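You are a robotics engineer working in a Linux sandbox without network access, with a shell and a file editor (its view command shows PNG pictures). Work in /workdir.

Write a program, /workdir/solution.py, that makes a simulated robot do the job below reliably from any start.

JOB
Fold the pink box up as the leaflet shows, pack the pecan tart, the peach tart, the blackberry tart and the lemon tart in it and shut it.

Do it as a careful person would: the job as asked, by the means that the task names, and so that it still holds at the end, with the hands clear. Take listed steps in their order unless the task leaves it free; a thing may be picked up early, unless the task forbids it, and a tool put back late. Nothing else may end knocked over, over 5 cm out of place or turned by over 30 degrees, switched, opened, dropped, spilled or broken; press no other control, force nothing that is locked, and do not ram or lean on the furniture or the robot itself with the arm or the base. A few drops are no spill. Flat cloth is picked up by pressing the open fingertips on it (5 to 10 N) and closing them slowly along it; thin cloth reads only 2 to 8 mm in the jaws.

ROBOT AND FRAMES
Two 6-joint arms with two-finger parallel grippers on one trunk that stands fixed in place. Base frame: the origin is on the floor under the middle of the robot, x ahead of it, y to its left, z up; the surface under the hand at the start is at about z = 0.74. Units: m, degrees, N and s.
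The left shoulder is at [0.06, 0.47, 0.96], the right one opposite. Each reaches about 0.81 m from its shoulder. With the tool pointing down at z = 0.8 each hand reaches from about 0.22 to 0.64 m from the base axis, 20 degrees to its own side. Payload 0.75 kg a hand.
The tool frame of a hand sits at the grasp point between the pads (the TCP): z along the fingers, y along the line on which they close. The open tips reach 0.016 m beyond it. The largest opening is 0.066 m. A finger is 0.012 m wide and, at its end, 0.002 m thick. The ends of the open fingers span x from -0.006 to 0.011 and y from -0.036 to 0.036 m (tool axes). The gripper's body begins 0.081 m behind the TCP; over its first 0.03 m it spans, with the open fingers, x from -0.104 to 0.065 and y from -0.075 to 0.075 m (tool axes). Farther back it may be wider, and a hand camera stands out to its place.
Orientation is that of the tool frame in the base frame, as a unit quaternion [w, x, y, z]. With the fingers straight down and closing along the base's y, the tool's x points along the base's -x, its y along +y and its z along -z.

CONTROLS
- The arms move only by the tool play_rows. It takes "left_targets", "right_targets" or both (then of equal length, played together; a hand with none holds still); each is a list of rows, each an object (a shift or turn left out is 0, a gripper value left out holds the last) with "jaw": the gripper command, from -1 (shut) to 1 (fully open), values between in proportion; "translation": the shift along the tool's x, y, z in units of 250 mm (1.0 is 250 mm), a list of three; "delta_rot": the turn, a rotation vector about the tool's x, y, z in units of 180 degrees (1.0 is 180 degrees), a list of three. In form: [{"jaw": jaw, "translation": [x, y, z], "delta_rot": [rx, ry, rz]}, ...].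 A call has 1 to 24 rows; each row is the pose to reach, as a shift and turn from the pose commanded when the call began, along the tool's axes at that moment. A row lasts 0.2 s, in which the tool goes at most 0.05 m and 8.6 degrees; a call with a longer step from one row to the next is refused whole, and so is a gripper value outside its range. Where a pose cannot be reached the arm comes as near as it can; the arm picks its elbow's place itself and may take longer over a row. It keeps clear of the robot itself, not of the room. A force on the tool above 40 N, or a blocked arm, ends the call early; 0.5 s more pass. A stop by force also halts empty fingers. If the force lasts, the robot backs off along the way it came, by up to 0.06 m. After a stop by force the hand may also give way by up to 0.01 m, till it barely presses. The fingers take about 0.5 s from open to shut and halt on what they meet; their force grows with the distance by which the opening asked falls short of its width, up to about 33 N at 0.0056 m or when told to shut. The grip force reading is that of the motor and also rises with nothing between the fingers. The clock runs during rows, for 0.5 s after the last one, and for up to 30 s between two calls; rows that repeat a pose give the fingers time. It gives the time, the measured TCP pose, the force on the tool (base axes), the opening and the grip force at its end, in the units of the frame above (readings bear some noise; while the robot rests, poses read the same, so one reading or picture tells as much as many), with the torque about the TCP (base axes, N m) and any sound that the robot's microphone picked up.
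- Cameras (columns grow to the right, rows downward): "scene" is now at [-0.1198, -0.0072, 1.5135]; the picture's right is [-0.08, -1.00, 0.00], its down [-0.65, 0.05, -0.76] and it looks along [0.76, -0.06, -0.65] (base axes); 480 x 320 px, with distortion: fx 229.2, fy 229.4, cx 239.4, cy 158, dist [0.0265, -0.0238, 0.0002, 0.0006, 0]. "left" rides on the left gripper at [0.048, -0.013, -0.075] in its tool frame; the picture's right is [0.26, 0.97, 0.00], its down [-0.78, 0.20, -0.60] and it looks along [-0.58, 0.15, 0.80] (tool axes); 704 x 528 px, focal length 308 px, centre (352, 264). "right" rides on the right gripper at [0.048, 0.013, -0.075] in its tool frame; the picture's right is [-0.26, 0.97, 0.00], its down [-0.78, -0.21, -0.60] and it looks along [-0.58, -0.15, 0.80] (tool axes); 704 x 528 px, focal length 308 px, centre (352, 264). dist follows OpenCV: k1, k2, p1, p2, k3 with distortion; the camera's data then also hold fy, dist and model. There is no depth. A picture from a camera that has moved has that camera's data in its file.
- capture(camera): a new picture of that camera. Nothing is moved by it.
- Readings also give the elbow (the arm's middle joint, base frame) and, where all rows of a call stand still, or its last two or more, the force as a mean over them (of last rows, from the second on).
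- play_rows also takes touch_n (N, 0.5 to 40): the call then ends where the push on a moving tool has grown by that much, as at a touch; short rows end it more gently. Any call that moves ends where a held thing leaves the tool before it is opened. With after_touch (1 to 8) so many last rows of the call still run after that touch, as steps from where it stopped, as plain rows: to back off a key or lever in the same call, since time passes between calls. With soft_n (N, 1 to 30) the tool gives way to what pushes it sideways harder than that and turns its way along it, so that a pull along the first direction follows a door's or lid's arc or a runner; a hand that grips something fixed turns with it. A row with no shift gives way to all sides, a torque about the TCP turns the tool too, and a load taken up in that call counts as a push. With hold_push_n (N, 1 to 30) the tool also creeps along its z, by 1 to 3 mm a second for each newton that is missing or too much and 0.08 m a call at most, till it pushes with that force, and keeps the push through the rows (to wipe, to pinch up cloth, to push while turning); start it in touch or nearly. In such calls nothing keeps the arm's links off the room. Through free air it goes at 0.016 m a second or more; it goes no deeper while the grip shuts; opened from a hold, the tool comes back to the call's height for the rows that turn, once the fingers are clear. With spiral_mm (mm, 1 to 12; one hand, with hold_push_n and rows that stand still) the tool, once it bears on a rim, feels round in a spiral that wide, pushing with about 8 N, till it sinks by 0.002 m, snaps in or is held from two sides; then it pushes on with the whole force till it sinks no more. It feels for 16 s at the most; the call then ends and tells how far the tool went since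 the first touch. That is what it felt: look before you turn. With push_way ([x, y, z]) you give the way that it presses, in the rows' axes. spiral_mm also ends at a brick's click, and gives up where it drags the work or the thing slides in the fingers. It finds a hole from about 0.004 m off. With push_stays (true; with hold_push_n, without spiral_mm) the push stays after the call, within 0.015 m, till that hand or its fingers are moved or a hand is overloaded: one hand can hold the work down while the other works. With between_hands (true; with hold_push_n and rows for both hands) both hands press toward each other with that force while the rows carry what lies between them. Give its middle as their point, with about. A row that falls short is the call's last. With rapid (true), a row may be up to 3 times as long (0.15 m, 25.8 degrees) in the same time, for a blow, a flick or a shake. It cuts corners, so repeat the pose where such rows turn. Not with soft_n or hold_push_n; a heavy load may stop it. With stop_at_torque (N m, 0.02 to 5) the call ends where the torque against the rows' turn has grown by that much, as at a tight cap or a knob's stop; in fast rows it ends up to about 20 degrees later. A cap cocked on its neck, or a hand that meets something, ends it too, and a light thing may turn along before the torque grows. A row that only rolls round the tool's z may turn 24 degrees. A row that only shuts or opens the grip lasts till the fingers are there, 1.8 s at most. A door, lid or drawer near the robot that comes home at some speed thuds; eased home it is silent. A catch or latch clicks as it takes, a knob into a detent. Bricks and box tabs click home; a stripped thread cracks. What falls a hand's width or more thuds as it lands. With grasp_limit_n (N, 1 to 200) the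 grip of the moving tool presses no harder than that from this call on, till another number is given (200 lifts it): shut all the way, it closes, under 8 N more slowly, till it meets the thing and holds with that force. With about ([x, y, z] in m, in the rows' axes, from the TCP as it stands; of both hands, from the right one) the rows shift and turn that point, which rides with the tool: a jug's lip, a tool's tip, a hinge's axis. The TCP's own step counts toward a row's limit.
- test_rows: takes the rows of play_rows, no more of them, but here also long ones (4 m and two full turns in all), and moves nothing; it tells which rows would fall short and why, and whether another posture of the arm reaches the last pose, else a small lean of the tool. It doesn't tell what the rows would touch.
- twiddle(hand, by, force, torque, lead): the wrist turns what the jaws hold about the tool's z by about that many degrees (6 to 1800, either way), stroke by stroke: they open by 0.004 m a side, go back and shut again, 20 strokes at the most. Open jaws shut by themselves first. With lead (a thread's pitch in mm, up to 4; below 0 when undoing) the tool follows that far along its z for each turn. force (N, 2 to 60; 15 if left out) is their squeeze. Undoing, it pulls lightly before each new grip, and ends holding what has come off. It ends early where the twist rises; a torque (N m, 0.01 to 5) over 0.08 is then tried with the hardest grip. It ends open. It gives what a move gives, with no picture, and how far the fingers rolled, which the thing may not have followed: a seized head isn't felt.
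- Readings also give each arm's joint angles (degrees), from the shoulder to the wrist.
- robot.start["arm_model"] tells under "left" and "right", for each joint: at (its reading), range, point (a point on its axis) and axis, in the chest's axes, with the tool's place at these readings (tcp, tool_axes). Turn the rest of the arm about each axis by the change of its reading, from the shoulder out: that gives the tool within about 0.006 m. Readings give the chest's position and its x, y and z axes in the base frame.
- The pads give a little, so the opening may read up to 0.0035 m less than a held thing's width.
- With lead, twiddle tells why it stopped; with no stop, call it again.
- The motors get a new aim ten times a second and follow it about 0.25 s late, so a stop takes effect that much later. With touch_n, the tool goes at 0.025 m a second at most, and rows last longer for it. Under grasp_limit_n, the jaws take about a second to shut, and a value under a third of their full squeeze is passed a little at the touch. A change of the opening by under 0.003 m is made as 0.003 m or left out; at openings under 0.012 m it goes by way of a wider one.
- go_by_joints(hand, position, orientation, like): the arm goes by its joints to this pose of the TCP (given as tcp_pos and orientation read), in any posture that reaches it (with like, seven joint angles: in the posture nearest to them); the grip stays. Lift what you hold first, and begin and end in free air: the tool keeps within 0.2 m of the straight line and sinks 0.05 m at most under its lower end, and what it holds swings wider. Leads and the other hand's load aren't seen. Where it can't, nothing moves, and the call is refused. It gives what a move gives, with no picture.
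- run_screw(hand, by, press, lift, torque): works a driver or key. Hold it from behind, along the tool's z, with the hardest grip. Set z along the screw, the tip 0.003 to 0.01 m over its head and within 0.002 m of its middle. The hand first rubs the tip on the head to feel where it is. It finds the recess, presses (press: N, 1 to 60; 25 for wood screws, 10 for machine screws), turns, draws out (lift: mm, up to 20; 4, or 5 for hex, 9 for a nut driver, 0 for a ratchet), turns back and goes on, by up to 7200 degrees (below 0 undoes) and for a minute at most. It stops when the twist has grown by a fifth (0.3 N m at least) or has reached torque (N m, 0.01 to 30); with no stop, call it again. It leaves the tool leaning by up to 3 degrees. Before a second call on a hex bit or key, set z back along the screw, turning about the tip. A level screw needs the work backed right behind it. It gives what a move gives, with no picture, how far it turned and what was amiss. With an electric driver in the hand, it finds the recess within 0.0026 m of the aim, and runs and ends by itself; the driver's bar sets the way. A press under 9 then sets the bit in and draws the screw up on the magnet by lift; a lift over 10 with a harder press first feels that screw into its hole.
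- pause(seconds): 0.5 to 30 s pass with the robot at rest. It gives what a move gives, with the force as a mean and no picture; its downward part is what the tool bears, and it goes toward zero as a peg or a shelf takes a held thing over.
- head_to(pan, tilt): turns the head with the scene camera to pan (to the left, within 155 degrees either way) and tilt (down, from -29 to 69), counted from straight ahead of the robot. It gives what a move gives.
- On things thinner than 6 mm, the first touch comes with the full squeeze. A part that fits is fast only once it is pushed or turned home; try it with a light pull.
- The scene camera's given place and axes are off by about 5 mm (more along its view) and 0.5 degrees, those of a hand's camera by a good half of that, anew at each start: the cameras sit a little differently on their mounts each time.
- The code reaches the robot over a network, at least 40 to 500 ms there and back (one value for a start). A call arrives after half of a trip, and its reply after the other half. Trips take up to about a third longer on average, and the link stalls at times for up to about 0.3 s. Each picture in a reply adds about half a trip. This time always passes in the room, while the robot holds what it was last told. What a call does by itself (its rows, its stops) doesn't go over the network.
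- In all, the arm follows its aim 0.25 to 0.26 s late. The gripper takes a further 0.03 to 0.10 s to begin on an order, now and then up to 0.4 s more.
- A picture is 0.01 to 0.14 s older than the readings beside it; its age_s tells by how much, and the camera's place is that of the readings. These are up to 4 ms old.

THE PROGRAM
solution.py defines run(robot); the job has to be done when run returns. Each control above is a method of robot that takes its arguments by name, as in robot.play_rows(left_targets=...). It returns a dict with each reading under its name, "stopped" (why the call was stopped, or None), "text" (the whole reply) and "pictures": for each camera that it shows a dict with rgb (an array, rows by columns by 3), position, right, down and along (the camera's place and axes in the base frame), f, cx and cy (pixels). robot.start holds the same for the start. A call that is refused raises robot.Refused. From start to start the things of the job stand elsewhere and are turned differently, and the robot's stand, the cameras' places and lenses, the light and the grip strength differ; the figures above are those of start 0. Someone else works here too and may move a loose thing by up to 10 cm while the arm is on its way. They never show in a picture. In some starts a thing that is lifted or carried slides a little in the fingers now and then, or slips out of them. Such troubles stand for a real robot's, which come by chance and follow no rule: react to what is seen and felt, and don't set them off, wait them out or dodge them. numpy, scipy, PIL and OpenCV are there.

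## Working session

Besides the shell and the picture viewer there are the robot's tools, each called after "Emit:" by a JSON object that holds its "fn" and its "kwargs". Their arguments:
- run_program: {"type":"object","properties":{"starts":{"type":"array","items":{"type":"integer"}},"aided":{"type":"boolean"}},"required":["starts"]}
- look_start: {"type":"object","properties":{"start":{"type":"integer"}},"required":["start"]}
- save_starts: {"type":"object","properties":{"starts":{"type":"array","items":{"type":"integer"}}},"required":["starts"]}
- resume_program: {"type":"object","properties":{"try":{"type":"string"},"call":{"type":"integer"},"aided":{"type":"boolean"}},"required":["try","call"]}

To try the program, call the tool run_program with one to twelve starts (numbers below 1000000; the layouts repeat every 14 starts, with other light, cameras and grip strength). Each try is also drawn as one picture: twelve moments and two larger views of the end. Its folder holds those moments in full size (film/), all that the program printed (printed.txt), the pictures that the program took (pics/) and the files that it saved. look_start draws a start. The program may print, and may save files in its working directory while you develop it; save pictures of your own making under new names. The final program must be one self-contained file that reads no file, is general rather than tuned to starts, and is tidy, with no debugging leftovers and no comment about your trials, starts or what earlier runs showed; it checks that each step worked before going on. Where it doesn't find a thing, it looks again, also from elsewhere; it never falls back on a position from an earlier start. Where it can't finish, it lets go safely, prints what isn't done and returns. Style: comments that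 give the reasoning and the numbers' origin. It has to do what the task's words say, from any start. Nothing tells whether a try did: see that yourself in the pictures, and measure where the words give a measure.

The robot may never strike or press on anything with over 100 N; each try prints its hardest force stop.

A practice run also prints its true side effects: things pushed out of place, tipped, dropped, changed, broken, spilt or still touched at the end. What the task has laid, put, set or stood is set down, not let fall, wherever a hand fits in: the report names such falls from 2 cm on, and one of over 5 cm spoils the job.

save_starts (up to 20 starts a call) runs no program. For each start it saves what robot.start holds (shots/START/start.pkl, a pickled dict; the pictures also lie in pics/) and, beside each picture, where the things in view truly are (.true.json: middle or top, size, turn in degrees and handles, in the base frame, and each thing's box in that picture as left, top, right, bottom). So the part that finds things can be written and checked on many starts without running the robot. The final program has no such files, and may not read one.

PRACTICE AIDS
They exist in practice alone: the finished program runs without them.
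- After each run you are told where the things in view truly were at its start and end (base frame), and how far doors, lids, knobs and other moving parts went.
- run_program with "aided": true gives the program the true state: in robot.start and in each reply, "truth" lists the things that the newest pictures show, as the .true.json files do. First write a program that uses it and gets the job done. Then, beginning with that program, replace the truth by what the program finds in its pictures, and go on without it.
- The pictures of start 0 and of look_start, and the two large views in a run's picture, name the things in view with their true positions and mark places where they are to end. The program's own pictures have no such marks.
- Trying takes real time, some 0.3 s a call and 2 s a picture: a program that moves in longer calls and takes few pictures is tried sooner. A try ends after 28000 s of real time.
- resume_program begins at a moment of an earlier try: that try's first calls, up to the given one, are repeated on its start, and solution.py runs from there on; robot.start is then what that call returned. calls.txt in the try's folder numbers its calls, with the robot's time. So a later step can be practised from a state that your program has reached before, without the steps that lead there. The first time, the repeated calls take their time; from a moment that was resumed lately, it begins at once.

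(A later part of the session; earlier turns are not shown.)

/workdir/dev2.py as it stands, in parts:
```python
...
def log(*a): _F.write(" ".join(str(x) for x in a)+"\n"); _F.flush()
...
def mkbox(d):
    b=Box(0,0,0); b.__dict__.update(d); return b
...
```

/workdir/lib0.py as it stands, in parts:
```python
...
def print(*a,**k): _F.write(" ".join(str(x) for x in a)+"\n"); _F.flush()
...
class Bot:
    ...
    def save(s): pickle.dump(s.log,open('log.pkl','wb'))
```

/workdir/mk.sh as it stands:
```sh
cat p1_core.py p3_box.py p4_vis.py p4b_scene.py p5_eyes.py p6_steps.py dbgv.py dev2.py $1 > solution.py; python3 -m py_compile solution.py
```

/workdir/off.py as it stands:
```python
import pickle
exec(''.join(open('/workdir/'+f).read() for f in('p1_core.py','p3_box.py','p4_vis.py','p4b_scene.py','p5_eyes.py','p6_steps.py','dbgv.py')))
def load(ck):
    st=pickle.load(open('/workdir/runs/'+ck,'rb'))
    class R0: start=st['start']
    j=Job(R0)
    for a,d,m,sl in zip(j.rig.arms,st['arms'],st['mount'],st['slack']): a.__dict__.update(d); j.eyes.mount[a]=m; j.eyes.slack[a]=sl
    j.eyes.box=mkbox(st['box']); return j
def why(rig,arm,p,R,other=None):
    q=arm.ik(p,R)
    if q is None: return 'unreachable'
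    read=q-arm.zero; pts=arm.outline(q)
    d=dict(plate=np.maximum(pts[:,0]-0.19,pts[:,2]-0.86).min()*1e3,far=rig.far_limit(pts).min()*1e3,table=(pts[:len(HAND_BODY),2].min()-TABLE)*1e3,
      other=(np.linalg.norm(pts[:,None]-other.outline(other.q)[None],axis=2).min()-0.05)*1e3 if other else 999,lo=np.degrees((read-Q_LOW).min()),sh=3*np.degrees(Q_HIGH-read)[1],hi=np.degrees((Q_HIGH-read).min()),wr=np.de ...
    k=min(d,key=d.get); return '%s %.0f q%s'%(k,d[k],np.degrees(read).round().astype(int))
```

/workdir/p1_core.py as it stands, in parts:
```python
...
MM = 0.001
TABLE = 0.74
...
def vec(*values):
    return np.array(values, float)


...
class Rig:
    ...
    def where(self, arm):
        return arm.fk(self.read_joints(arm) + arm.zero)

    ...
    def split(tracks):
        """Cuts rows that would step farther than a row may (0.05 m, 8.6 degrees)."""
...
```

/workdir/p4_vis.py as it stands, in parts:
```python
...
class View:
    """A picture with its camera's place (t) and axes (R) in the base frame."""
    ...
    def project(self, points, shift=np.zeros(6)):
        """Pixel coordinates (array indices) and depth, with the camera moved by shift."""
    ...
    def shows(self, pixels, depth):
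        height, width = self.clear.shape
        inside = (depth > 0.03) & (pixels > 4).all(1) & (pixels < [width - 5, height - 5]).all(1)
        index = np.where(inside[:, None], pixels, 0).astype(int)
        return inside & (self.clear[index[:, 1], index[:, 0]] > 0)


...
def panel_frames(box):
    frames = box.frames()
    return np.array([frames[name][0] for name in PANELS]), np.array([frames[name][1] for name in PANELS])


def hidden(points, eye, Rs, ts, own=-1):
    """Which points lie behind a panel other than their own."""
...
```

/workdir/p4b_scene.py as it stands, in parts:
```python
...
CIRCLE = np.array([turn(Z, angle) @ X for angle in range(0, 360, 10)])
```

Emit:
{"fn": "run_program", "kwargs": {"starts": [1,4,13], "aided": true}}

```text
start 1: the program ran to its end; ended at 16 s after 12 calls; force stops 0; side effects: none; picture: runs/059_start1/film.png
truly, at the start (base frame, m): pink box middle [0.434, 0.19, 0.741], turned -159.0 degrees; pecan tart middle [0.645, -0.215, 0.755], turned -143.0 degrees; pink box inside top [0.435, 0.189, 0.743], turned -159.0 degrees; peach tart middle [0.58, -0.264, 0.755], turned -106.0 degrees; blackberry tart middle [0.699, -0.287, 0.755], turned -69.0 degrees; lemon tart middle [0.634, -0.336, 0.755], turned -32.0 degrees; pink box right back ear middle [0.378, 0.054, 0.741], turned to 0.0 degrees (shut 90.0, open 0.0); pink box right side middle [0.339, 0.153, 0.741], turned to -0.0 degrees (shut 90.0, open 0.0); pink box back wall middle [0.473, 0.091, 0.741], turned to -0.0 degrees (shut 90.0, open 0.0); pink box right lid wing middle [0.426, -0.041, 0.741], turned to 0.0 degrees (shut 90.0, open 0.0); pink box right front ear middle [0.3, 0.253, 0.741], turned to -0.0 degrees (shut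 90.0, open 0.0); pink box lid middle [0.511, -0.004, 0.741], turned to 0.0 degrees (shut 90.0, open 0.0); pink box front wall middle [0.395, 0.29, 0.741], turned to -0.0 degrees (shut 90.0, open 0.0); pink box left back ear middle [0.568, 0.128, 0.741], turned to 0.0 degrees (shut 90.0, open 0.0); pink box wall top middle [0.384, 0.317, 0.741], turned to -0.0 degrees (shut 90.0, open 0.0); pink box left side middle [0.529, 0.228, 0.741], turned to -0.0 degrees (shut 90.0, open 0.0)
truly, at the end (base frame, m): pink box middle [0.434, 0.19, 0.741], turned -159.0 degrees; pecan tart middle [0.645, -0.215, 0.755], turned -143.0 degrees; pink box inside top [0.435, 0.189, 0.743], turned -159.0 degrees; peach tart middle [0.58, -0.264, 0.755], turned -106.0 degrees; blackberry tart middle [0.699, -0.287, 0.755], turned -69.0 degrees; lemon tart middle [0.634, -0.336, 0.755], turned -32.0 degrees; small baking sheet middle [0.639, -0.275, 0.744], turned -143.0 degrees; pink box lid flap middle [0.546, -0.095, 0.741], turned to 0.0 degrees (shut 90.0, open 0.0); pink box lid middle [0.511, -0.004, 0.741], turned to 0.0 degrees (shut 90.0, open 0.0); pink box left lid wing middle [0.597, 0.026, 0.741], turned to 0.0 degrees (shut 90.0, open 0.0); pink box right lid wing middle [0.426, -0.041, 0.741], turned to 0.0 degrees (shut 90.0, open 0.0); pink box inner wall middle [0.374, 0.344, 0.741], turned to 0.0 degrees (shut 90.0, open 0.0); pink box wall top middle [0.384, 0.317, 0.741], turned to -0.0 degrees (shut 90.0, open 0.0); pink box front wall middle [0.395, 0.29, 0.741], turned to -0.0 degrees (shut 90.0, open 0.0); pink box right front ear middle [0.3, 0.253, 0.741], turned to -0.0 degrees (shut 90.0, open 0.0); pink box left front ear middle [0.49, 0.328, 0.741],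 turned to -0.0 degrees (shut 90.0, open 0.0)
truly, parts that move: pink box right back ear turns from 90 (shut) to 0 (open) degrees: 0 at the start, 0 to 0 on the way, 0 at the end; pink box right side turns from 90 (shut) to 0 (open) degrees: -0 at the start, -0 to -0 on the way, -0 at the end; pink box back wall turns from 90 (shut) to 0 (open) degrees: -0 at the start, -0 to -0 on the way, -0 at the end; pink box right lid wing turns from 90 (shut) to 0 (open) degrees: 0 at the start, 0 to 0 on the way, 0 at the end; pink box right front ear turns from 90 (shut) to 0 (open) degrees: -0 at the start, -0 to -0 on the way, -0 at the end; pink box lid turns from 90 (shut) to 0 (open) degrees: 0 at the start, 0 to 0 on the way, 0 at the end; pink box front wall turns from 90 (shut) to 0 (open) degrees: -0 at the start, -0 to -0 on the way, -0 at the end; pink box left back ear turns from 90 (shut) to 0 (open) degrees: 0 at the start, 0 to 0 on the way, 0 at the end

start 4: the program ran to its end; ended at 21 s after 13 calls; force stops 0; side effects: none; picture: runs/059_start4/film.png
truly, at the start (base frame, m): pink box middle [0.392, 0.07, 0.741], turned -31.0 degrees; pecan tart middle [0.587, -0.27, 0.755], turned 166.0 degrees; pink box inside top [0.393, 0.072, 0.743], turned -31.0 degrees; peach tart middle [0.508, -0.251, 0.755], turned -157.0 degrees; blackberry tart middle [0.566, -0.358, 0.755], turned -120.0 degrees; lemon tart middle [0.486, -0.338, 0.755], turned -83.0 degrees; pink box left front ear middle [0.249, 0.031, 0.741], turned to -0.0 degrees (shut 90.0, open 0.0); pink box front wall middle [0.337, -0.022, 0.741], turned to -0.0 degrees (shut 90.0, open 0.0); small baking sheet middle [0.537, -0.304, 0.744], turned 166.0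 degrees; pink box wall top middle [0.322, -0.046, 0.741], turned to -0.0 degrees (shut 90.0, open 0.0); pink box inner wall middle [0.307, -0.071, 0.741], turned to 0.0 degrees (shut 90.0, open 0.0); pink box left side middle [0.305, 0.123, 0.741], turned to -0.0 degrees (shut 90.0, open 0.0); pink box right front ear middle [0.424, -0.075, 0.741], turned to -0.0 degrees (shut 90.0, open 0.0); pink box right side middle [0.48, 0.017, 0.741], turned to -0.0 degrees (shut 90.0, open 0.0); pink box left back ear middle [0.36, 0.214, 0.741], turned to 0.0 degrees (shut 90.0, open 0.0); pink box back wall middle [0.448, 0.162, 0.741], turned to -0.0 degrees (shut 90.0, open 0.0)
truly, at the end (base frame, m): pink box middle [0.392, 0.07, 0.741], turned -31.0 degrees; pecan tart middle [0.587, -0.27, 0.755], turned 166.0 degrees; pink box inside top [0.393, 0.072, 0.743], turned -31.0 degrees; peach tart middle [0.508, -0.251, 0.755], turned -157.0 degrees; blackberry tart middle [0.566, -0.358, 0.755], turned -120.0 degrees; lemon tart middle [0.486, -0.338, 0.755], turned -83.0 degrees; small baking sheet middle [0.537, -0.304, 0.744], turned 166.0 degrees; pink box right front ear middle [0.424, -0.075, 0.741], turned to -0.0 degrees (shut 90.0, open 0.0); pink box inner wall middle [0.307, -0.071, 0.741], turned to 0.0 degrees (shut 90.0, open 0.0); pink box wall top middle [0.322, -0.046, 0.741], turned to -0.0 degrees (shut 90.0, open 0.0); pink box left lid wing middle [0.424, 0.299, 0.741], turned to 0.0 degrees (shut 90.0, open 0.0); pink box right side middle [0.48, 0.017, 0.741], turned to -0.0 degrees (shut 90.0, open 0.0); pink box front wall middle [0.337, -0.022, 0.741], turned to -0.0 degrees (shut 90.0, open 0.0); pink box left back ear middle [0.36, 0.214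, 0.741], turned to 0.0 degrees (shut 90.0, open 0.0); pink box lid flap middle [0.551, 0.332, 0.741], turned to 0.0 degrees (shut 90.0, open 0.0); pink box lid middle [0.501, 0.249, 0.741], turned to 0.0 degrees (shut 90.0, open 0.0)
truly, parts that move: pink box left front ear turns from 90 (shut) to 0 (open) degrees: -0 at the start, -0 to -0 on the way, -0 at the end; pink box front wall turns from 90 (shut) to 0 (open) degrees: -0 at the start, -0 to -0 on the way, -0 at the end; pink box wall top turns from 90 (shut) to 0 (open) degrees: -0 at the start, -0 to -0 on the way, -0 at the end; pink box inner wall turns from 90 (shut) to 0 (open) degrees: 0 at the start, 0 to 0 on the way, 0 at the end; pink box left side turns from 90 (shut) to 0 (open) degrees: -0 at the start, -0 to -0 on the way, -0 at the end; pink box right front ear turns from 90 (shut) to 0 (open) degrees: -0 at the start, -0 to -0 on the way, -0 at the end; pink box right side turns from 90 (shut) to 0 (open) degrees: -0 at the start, -0 to -0 on the way, -0 at the end; pink box left back ear turns from 90 (shut) to 0 (open) degrees: 0 at the start, 0 to 0 on the way, 0 at the end

start 13: the program ran to its end; ended at 15 s after 12 calls; force stops 0; side effects: none; picture: runs/059_start13/film.png
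truly, at the start (base frame, m): pink box middle [0.35, 0.053, 0.741], turned 4.0 degrees; pecan tart middle [0.443, -0.221, 0.755], turned -139.0 degrees; pink box inside top [0.35, 0.055, 0.743], turned 4.0 degrees; peach tart middle [0.381, -0.275, 0.755], turned -102.0 degrees; blackberry tart middle [0.501, -0.29, 0.755], turned -65.0 degrees; lemon tart middle [0.439, -0.343, 0.755], turned -28.0 degrees; small baking sheet middle [0.441, -0.282, 0.744], turned -139.0 degrees; pink box left side middle [0.248, 0.046, 0.741], turned to -0.0 degrees (shut 90.0, open 0.0); pink box left front ear middle [0.255, -0.061, 0.741], turned to -0.0 degrees (shut 90.0, open 0.0); pink box front wall middle [0.357, -0.054, 0.741], turned to -0.0 degrees (shut 90.0, open 0.0); pink box wall top middle [0.359, -0.083, 0.741], turned to -0.0 degrees (shut 90.0, open 0.0); pink box inner wall middle [0.361, -0.111, 0.741], turned to 0.0 degrees (shut 90.0, open 0.0); pink box left back ear middle [0.24, 0.152, 0.741], turned to 0.0 degrees (shut 90.0, open 0.0); pink box back wall middle [0.342, 0.16, 0.741], turned to -0.0 degrees (shut 90.0, open 0.0); pink box right side middle [0.452, 0.06, 0.741], turned to -0.0 degrees (shut 90.0, open 0.0); pink box right front ear middle [0.459, -0.047, 0.741], turned to -0.0 degrees (shut 90.0, open 0.0)
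truly, at the end (base frame, m): pink box middle [0.35, 0.053, 0.741], turned 4.0 degrees; pecan tart middle [0.443, -0.221, 0.755], turned -139.0 degrees; pink box inside top [0.35, 0.055, 0.743], turned 4.0 degrees; peach tart middle [0.381, -0.275, 0.755], turned -102.0 degrees; blackberry tart middle [0.501, -0.29, 0.755], turned -65.0 degrees; lemon tart middle [0.439, -0.343, 0.755], turned -28.0 degrees; pink box inner wall middle [0.361, -0.111, 0.741], turned to 0.0 degrees (shut 90.0, open 0.0); pink box wall top middle [0.359, -0.083, 0.741], turned to -0.0 degrees (shut 90.0, open 0.0); small baking sheet middle [0.441, -0.282, 0.744], turned -139.0 degrees; pink box right front ear middle [0.459, -0.047, 0.741], turned to -0.0 degrees (shut 90.0, open 0.0); pink box front wall middle [0.357, -0.054, 0.741], turned to -0.0 degrees (shut 90.0, open 0.0); pink box left front ear middle [0.255, -0.061, 0.741], turned to -0.0 degrees (shut 90.0, open 0.0); pink box right side middle [0.452, 0.06, 0.741], turned to -0.0 degrees (shut 90.0, open 0.0); pink box lid flap middle [0.328, 0.359, 0.741], turned to 0.0 degrees (shut 90.0, open 0.0); pink box left side middle [0.248, 0.046, 0.741], turned to -0.0 degrees (shut 90.0, open 0.0); pink box lid middle [0.335, 0.262, 0.741], turned to 0.0 degrees (shut 90.0, open 0.0)
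truly, parts that move: pink box left side turns from 90 (shut) to 0 (open) degrees: -0 at the start, -0 to -0 on the way, -0 at the end; pink box left front ear turns from 90 (shut) to 0 (open) degrees: -0 at the start, -0 to -0 on the way, -0 at the end; pink box front wall turns from 90 (shut) to 0 (open) degrees: -0 at the start, -0 to -0 on the way, -0 at the end; pink box wall top turns from 90 (shut) to 0 (open) degrees: -0 at the start, -0 to -0 on the way, -0 at the end; pink box inner wall turns from 90 (shut) to 0 (open) degrees: 0 at the start, 0 to 0 on the way, 0 at the end; pink box left back ear turns from 90 (shut) to 0 (open) degrees: 0 at the start, 0 to 0 on the way, 0 at the end; pink box back wall turns from 90 (shut) to 0 (open) degrees: -0 at the start, -0 to -0 on the way, -0 at the end; pink box right side turns from 90 (shut) to 0 (open) degrees: -0 at the start, -0 to -0 on the way, -0 at the end
```

```bash
cd /workdir && python3 - <<'E'
import pickle,glob
from PIL import Image
W=Image.new('RGB',(3*520,3*390))
for r,s in enumerate((1,4,13)):
    for c,f in enumerate(sorted(glob.glob('runs/059_start%d/v*.pkl'%s))):
        d=pickle.load(open(f,'rb')); W.paste(Image.fromarray(d['rgb']).crop((130,0,560,322)).resize((520,390),Image.LANCZOS),(c*520,r*390))
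W.save('dbg/a.png')
E
cat runs/059_start*/log.txt
```

```text
1.1305398 [ 0.644 -0.272  0.74 ]
1.0775506 [ 0.44  -0.276  0.74 ]
1.1246879 [ 0.544 -0.296  0.74 ]
```

View /workdir/dbg/a.png

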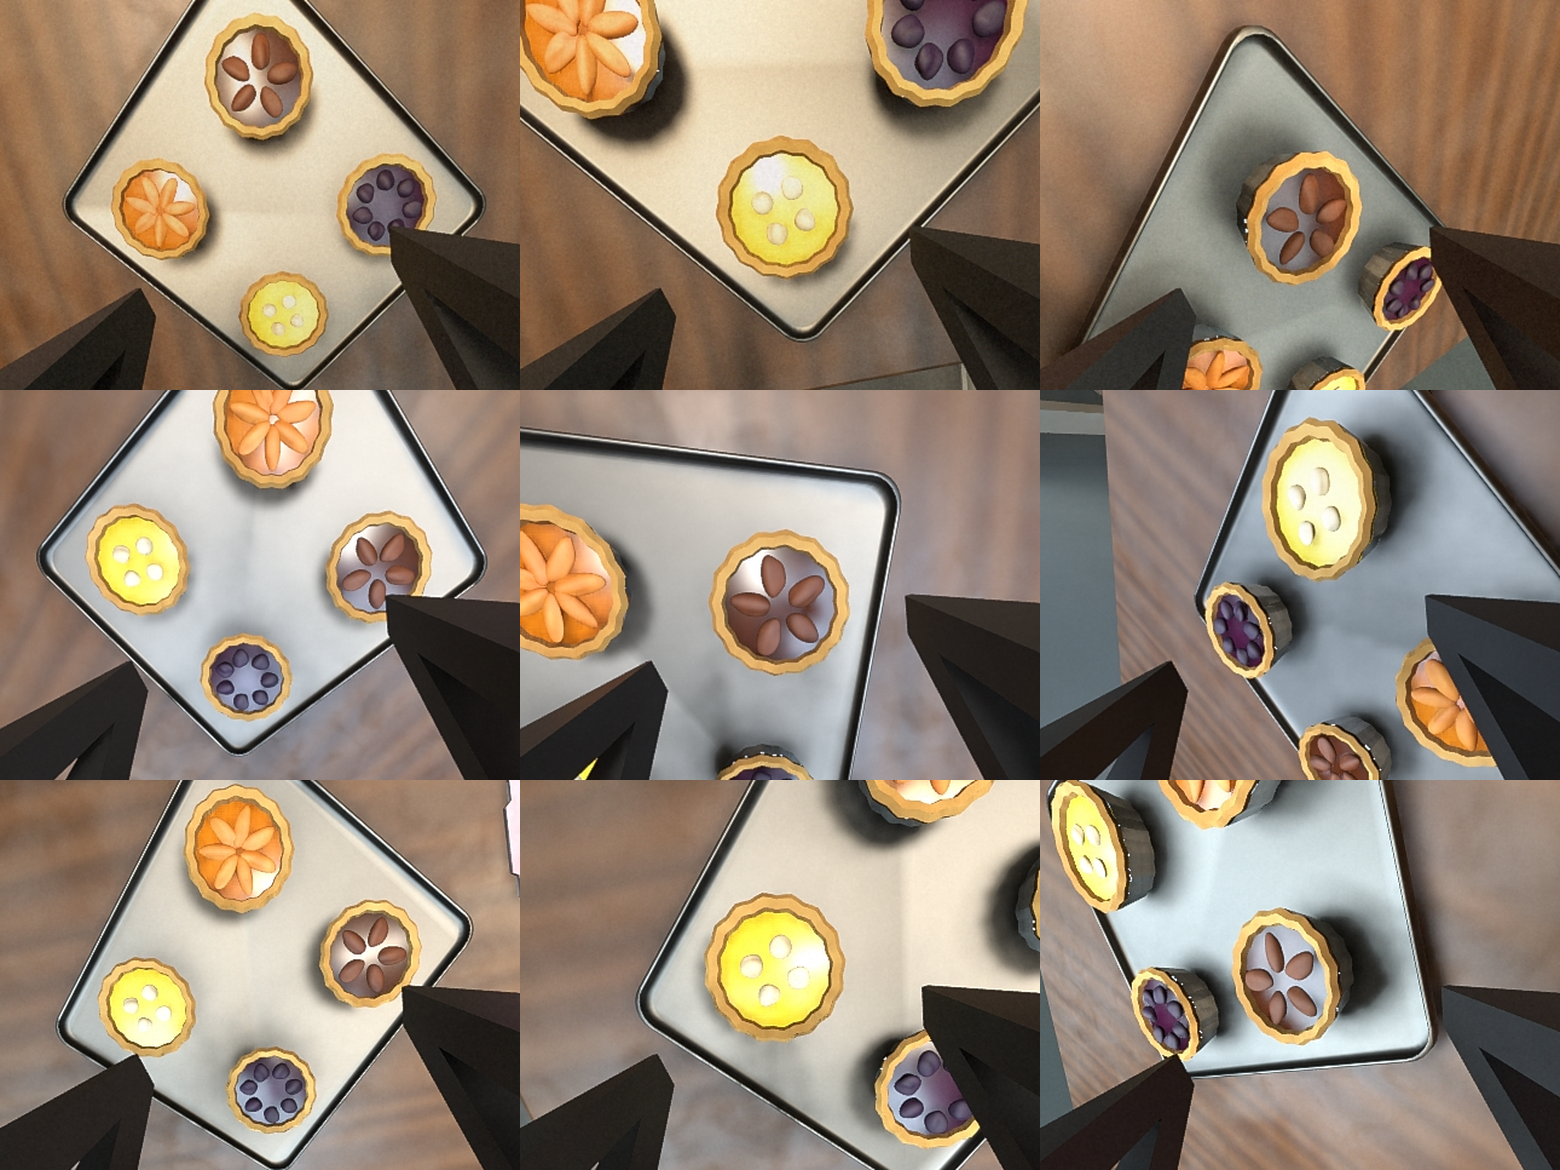

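```bash
cd /workdir && cat > p4c_tarts.py <<'E'


# ---------------------------------------------------------------- the tarts

TART_RADIUS, TART_HEIGHT = 0.0255, 0.022
CRUST = TABLE + 0.0225                         # the crust's top, on the sheet or in the box
# Each filling's red, green and blue against the crust's, as logarithms, in the task's order.
FILLINGS = {"pecan": (-0.5, -0.7, -0.2), "peach": (0.05, -0.1, -0.2), "blackberry": (-0.9, -0.9, 0.0),
            "lemon": (0.1, 0.3, 0.0)}


def find_tarts(view, box, middle, reach):
    """The tarts within reach of middle, by their rings of crust: a list of (kind, middle of the ring)."""
    def sample(layer, points):
        flat = points.reshape(-1, 3)
        pixels, depth = view.project(flat)
        seen = view.shows(pixels, depth) & ~hidden(flat, view.t, *panel_frames(box))
        return np.where(seen, view.sample(layer, pixels), np.nan).reshape(points.shape[:-1])

    # Crust is far yellower than the sheet, the wood, the card and the tart's own foil cup.
    yellow = np.maximum(view.smooth[..., 1] - view.smooth[..., 2], 0) + 20
    half = int(reach / MM)
    offsets = np.arange(-half - 30, half + 31) * MM
    plan = sample(yellow, middle + offsets[:, None, None] * X + offsets[None, :, None] * Y)

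    def ring(radius):
        return np.array([plan[30 + i:31 + i + 2 * half, 30 + j:31 + j + 2 * half]
                         for i, j, _ in np.round(radius * CIRCLE).astype(int)])

    contrast = np.clip(np.log(ring(23) / ring(28)) / 0.4, -1, 1)
    score = np.nansum(contrast, 0) / np.maximum(np.isfinite(contrast).sum(0), 0.6 * len(CIRCLE))
    tarts, radii = [], np.arange(20, 30.1, 0.25) * MM
    while score.max() > 0.62:
        i, j = np.unravel_index(score.argmax(), score.shape)
        cv2.circle(score, (int(j), int(i)), 40, 0, -1)
        centre = middle + vec(i - half, j - half, 0) * MM
        for _ in range(3):
            profile = sample(yellow, centre + CIRCLE[:, None] * radii[:, None])
            fall = (profile[:, :-4] - profile[:, 4:]) * np.exp(-((radii[2:-2] - 0.025) / 0.004) ** 2)
            whole = np.isfinite(fall).all(1)
            edge = radii[2:-2][fall[whole].argmax(1)]
            fit = least_squares(lambda v: np.r_[v[2] + CIRCLE[whole, :2] @ v[:2] - edge, 2 * (v[2] - 0.025)],
                                [0, 0, 0.025], loss="soft_l1", f_scale=0.0007).x
            centre = centre + vec(*fit[:2], 0)
        disc = centre + CIRCLE[:, None] * vec(0.006, 0.01, 0.014, 0.017, 0.023)[:, None]
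        colours = np.log([sample(view.smooth[..., k] + 12, disc) for k in range(3)])
        filling = np.nanmedian(colours[..., :-1], (1, 2)) - np.nanmedian(colours[..., -1], 1)
        tarts.append((min(FILLINGS, key=lambda kind: np.linalg.norm((filling - FILLINGS[kind]) * [1, 1, 0.5])), centre))
        DBG.append((round(float(np.nansum(contrast[:,i,j])/max(np.isfinite(contrast[:,i,j]).sum(),21.6)),2),round(fit[2]*1000,1),filling.round(2)))
    DBG.append(round(float(score.max()),2))
    return tarts
DBG=[]
E
sed -i "s/p4b_scene.py p5/p4b_scene.py p4c_tarts.py p5/" mk.sh; sed -i "s/'p4b_scene.py','p5/'p4b_scene.py','p4c_tarts.py','p5/" off.py
cat > t9.py <<'E'
from off import *
import glob,sys,time
def mkview(d):
    v=View(dict(rgb=d['rgb'],f=d['focal'][0],cx=d['centre'][0],cy=d['centre'][1],right=d['R'][:,0],down=d['R'][:,1],along=d['R'][:,2],position=d['t']),d['hand']); return v
if __name__=='__main__':
  fs=sorted(glob.glob(sys.argv[1])); W=Image.new('RGB',(3*430,(len(fs)+2)//3*330))
  for k,f in enumerate(fs):
    d=pickle.load(open(f,'rb')); v=mkview(d); T={t['name'].split()[0]:np.array(t['centre']) for t in d['T'] if 'tart' in t['name']}
    mid=np.mean(list(T.values()),0); mid[2]=CRUST; DBG.clear(); t0=time.time()
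    ts=find_tarts(v,mkbox(d['exp']),mid,0.13); im=np.array(d['rgb'])
    for (kind,c),g in zip(ts,DBG):
        near=min(T,key=lambda n:np.linalg.norm(T[n]-c)); print(f[-18:],kind[:5],near[:5],((c-T[near])[:2]*1000).round(1),g)
        for p in v.project(c+0.025*CIRCLE)[0]: cv2.circle(im,(int(p[0]+.5),int(p[1]+.5)),1,(0,0,255),-1)
    print('  next',DBG[-1],'%.2fs'%(time.time()-t0))
    W.paste(Image.fromarray(im).crop((130,0,560,330)),(k%3*430,k//3*330))
  W.save('dbg/a.png')
E
python3 t9.py 'runs/059_*/v*.pkl'
```

```text
59_start1/v001.pkl lemon lemon [ 0.4 -3.9] (1.0, np.float64(26.2), array([0.11, 0.32, 0.4 ], dtype=float32))
59_start1/v001.pkl black black [ 4.9 -5.2] (1.0, np.float64(26.5), array([-0.83, -0.78, -0.16], dtype=float32))
59_start1/v001.pkl peach peach [2.  0.1] (1.0, np.float64(26.3), array([ 0.04, -0.02,  0.02], dtype=float32))
59_start1/v001.pkl pecan pecan [ 6.  -0.8] (0.98, np.float64(26.7), array([-0.37, -0.51, -0.28], dtype=float32))
  next 0.36 0.11s
59_start1/v002.pkl peach peach [ 2.9 -1. ] (1.0, np.float64(26.4), array([ 0.03, -0.03,  0.01], dtype=float32))
59_start1/v002.pkl lemon lemon [ 1.8 -4.3] (1.0, np.float64(26.3), array([0.09, 0.31, 0.5 ], dtype=float32))
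59_start1/v002.pkl black black [ 6.5 -6. ] (0.93, np.float64(26.8), array([-0.88, -0.97, -0.27], dtype=float32))
  next 0.31 0.07s
59_start1/v003.pkl lemon lemon [-4.8  0.1] (0.99, np.float64(26.3), array([0.03, 0.26, 0.22], dtype=float32))
59_start1/v003.pkl pecan pecan [-1.1 -0.1] (0.84, np.float64(27.3), array([-0.53, -0.66, -0.38], dtype=float32))
59_start1/v003.pkl peach peach [-4.5 -0.4] (0.83, np.float64(25.6), array([ 0.05, -0.13, -0.22], dtype=float32))
59_start1/v003.pkl black black [-0.9 -2.5] (0.81, np.float64(26.9), array([-1.  , -1.28, -0.49], dtype=float32))
  next 0.36 0.08s
9_start13/v001.pkl lemon lemon [ 2.7 -6.3] (1.0, np.float64(25.2), array([0.06, 0.2 , 0.41], dtype=float32))
9_start13/v001.pkl pecan black [ 2.  -0.6] (0.99, np.float64(26.6), array([-0.71, -0.6 , -0.04], dtype=float32))
9_start13/v001.pkl pecan pecan [-1.8  1.3] (0.97, np.float64(26.7), array([-0.43, -0.51, -0.21], dtype=float32))
9_start13/v001.pkl peach peach [-4.4 -0.7] (0.93, np.float64(26.9), array([ 0.09, -0.  , -0.08], dtype=float32))
  next 0.5 0.08s
9_start13/v002.pkl lemon lemon [-2.5  3.5] (0.95, np.float64(24.5), array([0.08, 0.29, 0.45], dtype=float32))
9_start13/v002.pkl black black [2.5 2.9] (0.88, np.float64(26.7), array([-0.78, -0.61,  0.06], dtype=float32))
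9_start13/v002.pkl pecan pecan [-2.2  6.8] (0.7, np.float64(27.5), array([-0.35, -0.59, -0.32], dtype=float32))
  next 0.55 0.07s
9_start13/v003.pkl lemon lemon [ 2.7 -8. ] (0.9, np.float64(24.7), array([0.15, 0.27, 0.51], dtype=float32))
  next 0.56 0.05s
59_start4/v001.pkl black black [-7.3 10.4] (1.0, np.float64(26.3), array([-0.79, -0.64, -0.03], dtype=float32))
59_start4/v001.pkl lemon lemon [-5.7 16.2] (0.98, np.float64(24.8), array([0.11, 0.31, 0.37], dtype=float32))
59_start4/v001.pkl lemon peach [ 1.4 19.6] (0.8, np.float64(25.2), array([0.14, 0.11, 0.16], dtype=float32))
  next 0.4 0.07s
59_start4/v002.pkl black black [-7.9  4.5] (1.0, np.float64(26.1), array([-0.87, -0.85, -0.2 ], dtype=float32))
59_start4/v002.pkl lemon peach [-2.  14.7] (0.74, np.float64(25.6), array([0.08, 0.09, 0.18], dtype=float32))
  next 0.35 0.06s
59_start4/v003.pkl lemon lemon [-24.    0.7] (1.0, np.float64(24.3), array([0.19, 0.36, 0.55], dtype=float32))
59_start4/v003.pkl pecan pecan [-22.1 -15.4] (1.0, np.float64(24.5), array([-0.53, -0.69, -0.54], dtype=float32))
59_start4/v003.pkl black black [-35.5  -3. ] (0.98, np.float64(23.5), array([-0.72, -0.89, -0.38], dtype=float32))
59_start4/v003.pkl peach peach [-12.9  -6.7] (0.79, np.float64(25.5), array([ 0.02, -0.19, -0.33], dtype=float32))
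  next 0.35 0.08s
```

View /workdir/dbg/a.png

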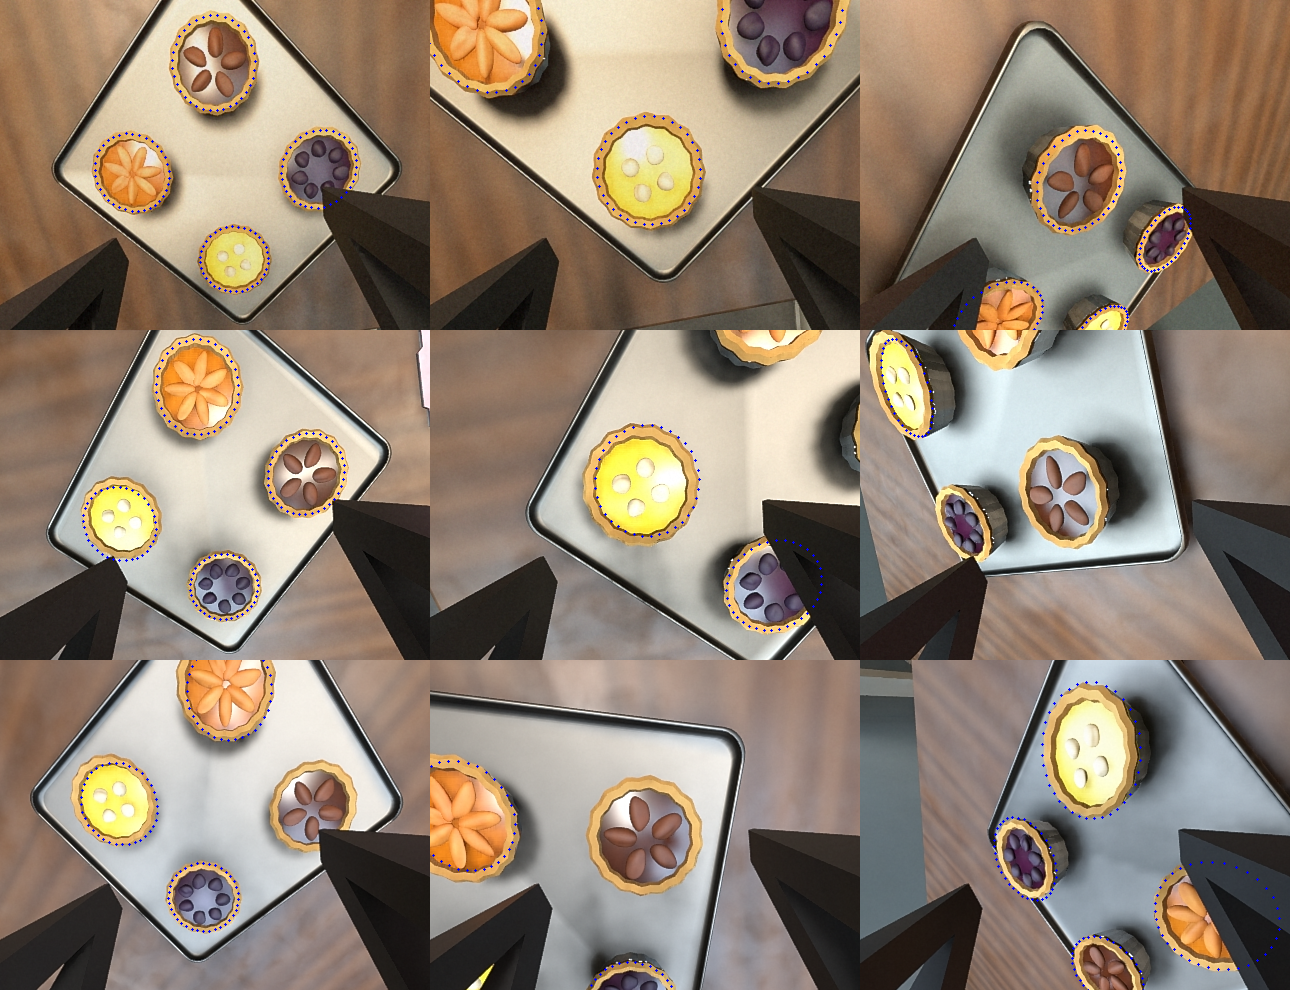

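```bash
cd /workdir && cat > p4c_tarts.py <<'E'


# ---------------------------------------------------------------- the tarts

TARTS = ["pecan", "peach", "blackberry", "lemon"]
TART_RADIUS = 0.0255                           # of the cup; the fluted crust stands out by 1.5 mm more
CRUST = TABLE + 0.0225                         # the crust's top, on the sheet or in the box


def kind_of_tart(red, green, blue):
    """From the filling's colour against the crust's, as logarithms, which the light doesn't change."""
    if red < -0.17:
        return "pecan" if red - blue > -0.33 else "blackberry"
    return "lemon" if green - red > 0.07 else "peach"


def find_tarts(view, box, middle, reach):
    """The tarts within reach of middle, by their rings of crust: a list of (kind, middle of the ring)."""
    def sample(layer, points):
        flat = points.reshape(-1, 3)
        pixels, depth = view.project(flat)
        seen = view.shows(pixels, depth) & ~hidden(flat, view.t, *panel_frames(box))
        return np.where(seen, view.sample(layer, pixels), np.nan).reshape(points.shape[:-1])

    # Crust is far yellower than the sheet, the wood, the card and the tart's own foil cup.
    yellow = np.log(np.maximum(view.smooth[..., 1] - view.smooth[..., 2], 0) + 20)
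    half = int(reach / MM)
    offsets = np.arange(-half - 32, half + 33) * MM
    plan = sample(yellow, middle + offsets[:, None, None] * X + offsets[None, :, None] * Y)

    def ring(radius):
        return np.array([plan[32 + i:33 + i + 2 * half, 32 + j:33 + j + 2 * half]
                         for i, j, _ in np.round(radius * CIRCLE).astype(int)])

    contrast = np.clip((np.maximum(ring(23), ring(25)) - ring(30)) / 0.4, -1, 1)
    score = np.nansum(contrast, 0) / np.maximum(np.isfinite(contrast).sum(0), 0.6 * len(CIRCLE))
    score = cv2.GaussianBlur(score, (0, 0), 1)
    tarts, radii = [], np.arange(21, 33.1, 0.25) * MM
    while score.max() > 0.62:
        i, j = np.unravel_index(score.argmax(), score.shape)
        top = score.max()
        cv2.circle(score, (int(j), int(i)), 42, 0, -1)
        centre = middle + vec(i - half, j - half, 0) * MM
        for _ in range(3):
            # Capped at the crust's own level, so that a yellower filling makes no edge.
            profile = sample(yellow, centre + CIRCLE[:, None] * radii[:, None])
            profile = np.minimum(profile, np.nanmedian(profile[:, 14]))
            fall = (profile[:, :-4] - profile[:, 4:]) * np.exp(-((radii[2:-2] - 0.027) / 0.005) ** 2)
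            whole = np.isfinite(fall).all(1)
            edge = radii[2:-2][fall[whole].argmax(1)]
            fit = least_squares(lambda v: np.r_[v[2] + CIRCLE[whole, :2] @ v[:2] - edge, 2 * (v[2] - 0.027)],
                                [0, 0, 0.027], loss="soft_l1", f_scale=0.0007).x
            centre = centre + vec(*fit[:2], 0)
        disc = centre + CIRCLE[:, None] * vec(0.006, 0.01, 0.014, 0.018, 0.0245)[:, None]
        colours = np.log([sample(view.smooth[..., k] + 12, disc) for k in range(3)])
        filling = np.nanmedian(colours[..., :-1], (1, 2)) - np.nanmedian(colours[..., -1], 1)
        tarts.append((kind_of_tart(*filling), centre))
        DBG.append('%.2f r%.1f R%.2f R-B%.2f G-R%.2f'%(top,fit[2]*1000,filling[0],filling[0]-filling[2],filling[1]-filling[0]))
    DBG.append(round(float(score.max()),2))
    return tarts
DBG=[]
E
sed -i 's/0.025\*CIRCLE/0.027*CIRCLE/' t9.py; python3 t9.py 'runs/059_*/v*.pkl' | cut -c8-
```

```text
t1/v001.pkl lemon lemon [ 0.3 -4.1] 1.00 r26.8 R0.09 R-B-0.30 G-R0.22
t1/v001.pkl peach peach [ 2.  -0.1] 1.00 r26.9 R0.03 R-B0.03 G-R-0.09
t1/v001.pkl black black [ 4.9 -5.4] 1.00 r27.1 R-0.82 R-B-0.71 G-R0.06
t1/v001.pkl pecan pecan [ 6.1 -1. ] 0.99 r27.2 R-0.40 R-B-0.13 G-R-0.14
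0.38 0.09s
t1/v002.pkl lemon lemon [ 1.5 -4.8] 1.00 r27.0 R0.06 R-B-0.40 G-R0.21
t1/v002.pkl peach peach [ 2.9 -0.8] 0.97 r27.0 R0.10 R-B0.03 G-R-0.09
t1/v002.pkl black black [ 6.7 -5.7] 0.92 r27.3 R-0.87 R-B-0.62 G-R-0.09
0.29 0.06s
t1/v003.pkl lemon lemon [-5.3  0.3] 1.00 r27.4 R0.03 R-B-0.16 G-R0.23
t1/v003.pkl pecan pecan [-1.1 -0.3] 0.99 r27.9 R-0.67 R-B-0.22 G-R-0.08
t1/v003.pkl black black [-0.4 -2.6] 0.97 r28.1 R-1.02 R-B-0.47 G-R-0.32
t1/v003.pkl peach peach [-5.6 -0. ] 0.81 r27.1 R0.03 R-B0.29 G-R-0.17
0.42 0.07s
13/v001.pkl lemon lemon [-0.7 -3.8] 1.00 r27.6 R0.04 R-B-0.15 G-R0.18
13/v001.pkl peach peach [-4.3 -0.7] 1.00 r27.4 R0.02 R-B0.19 G-R-0.13
13/v001.pkl pecan pecan [-1.9  1.1] 0.99 r27.3 R-0.47 R-B-0.24 G-R-0.09
13/v001.pkl black black [ 1.8 -0.5] 0.99 r27.5 R-0.81 R-B-0.75 G-R0.13
0.5 0.07s
13/v002.pkl lemon lemon [-1.2 -0.2] 1.00 r27.8 R0.09 R-B-0.18 G-R0.23
13/v002.pkl pecan pecan [-2.2  6.6] 0.97 r28.0 R-0.45 R-B-0.00 G-R-0.27
13/v002.pkl black black [2.4 3.2] 0.85 r27.4 R-0.76 R-B-0.83 G-R0.16
0.46 0.06s
13/v003.pkl pecan pecan [ 1.2 -4. ] 0.95 r28.4 R-0.44 R-B-0.28 G-R-0.06
13/v003.pkl lemon lemon [ 3.4 -8.7] 0.92 r26.4 R0.28 R-B-0.45 G-R0.22
13/v003.pkl black black [ 8.3 -8. ] 0.77 r29.7 R-0.81 R-B-0.52 G-R-0.27
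0.55 0.07s
t4/v001.pkl lemon lemon [-9.6 16.2] 1.00 r27.9 R0.07 R-B-0.06 G-R0.20
t4/v001.pkl black black [-7.3 10.4] 1.00 r27.0 R-0.77 R-B-0.78 G-R0.14
t4/v001.pkl peach peach [-2.1 21. ] 0.94 r28.5 R0.09 R-B0.03 G-R-0.07
t4/v001.pkl pecan pecan [ 3.1 11.9] 0.93 r28.5 R-0.45 R-B-0.22 G-R-0.12
0.42 0.07s
t4/v002.pkl black black [-8.   4.5] 1.00 r26.7 R-0.85 R-B-0.63 G-R0.01
t4/v002.pkl pecan pecan [1.5 3.3] 0.95 r28.3 R-0.51 R-B-0.26 G-R-0.10
t4/v002.pkl peach peach [-3.1 11.7] 0.86 r27.4 R0.15 R-B0.15 G-R-0.07
0.35 0.06s
t4/v003.pkl pecan pecan [-21.8 -15.5] 0.97 r25.2 R-0.19 R-B0.17 G-R-0.17
t4/v003.pkl lemon lemon [-24.    0.8] 0.93 r24.9 R0.36 R-B0.03 G-R0.08
t4/v003.pkl pecan black [-35.2  -3.1] 0.86 r25.0 R-0.42 R-B-0.17 G-R-0.08
t4/v003.pkl peach peach [-14.1  -5.8] 0.76 r26.9 R0.01 R-B0.29 G-R-0.18
0.4 0.07s
```

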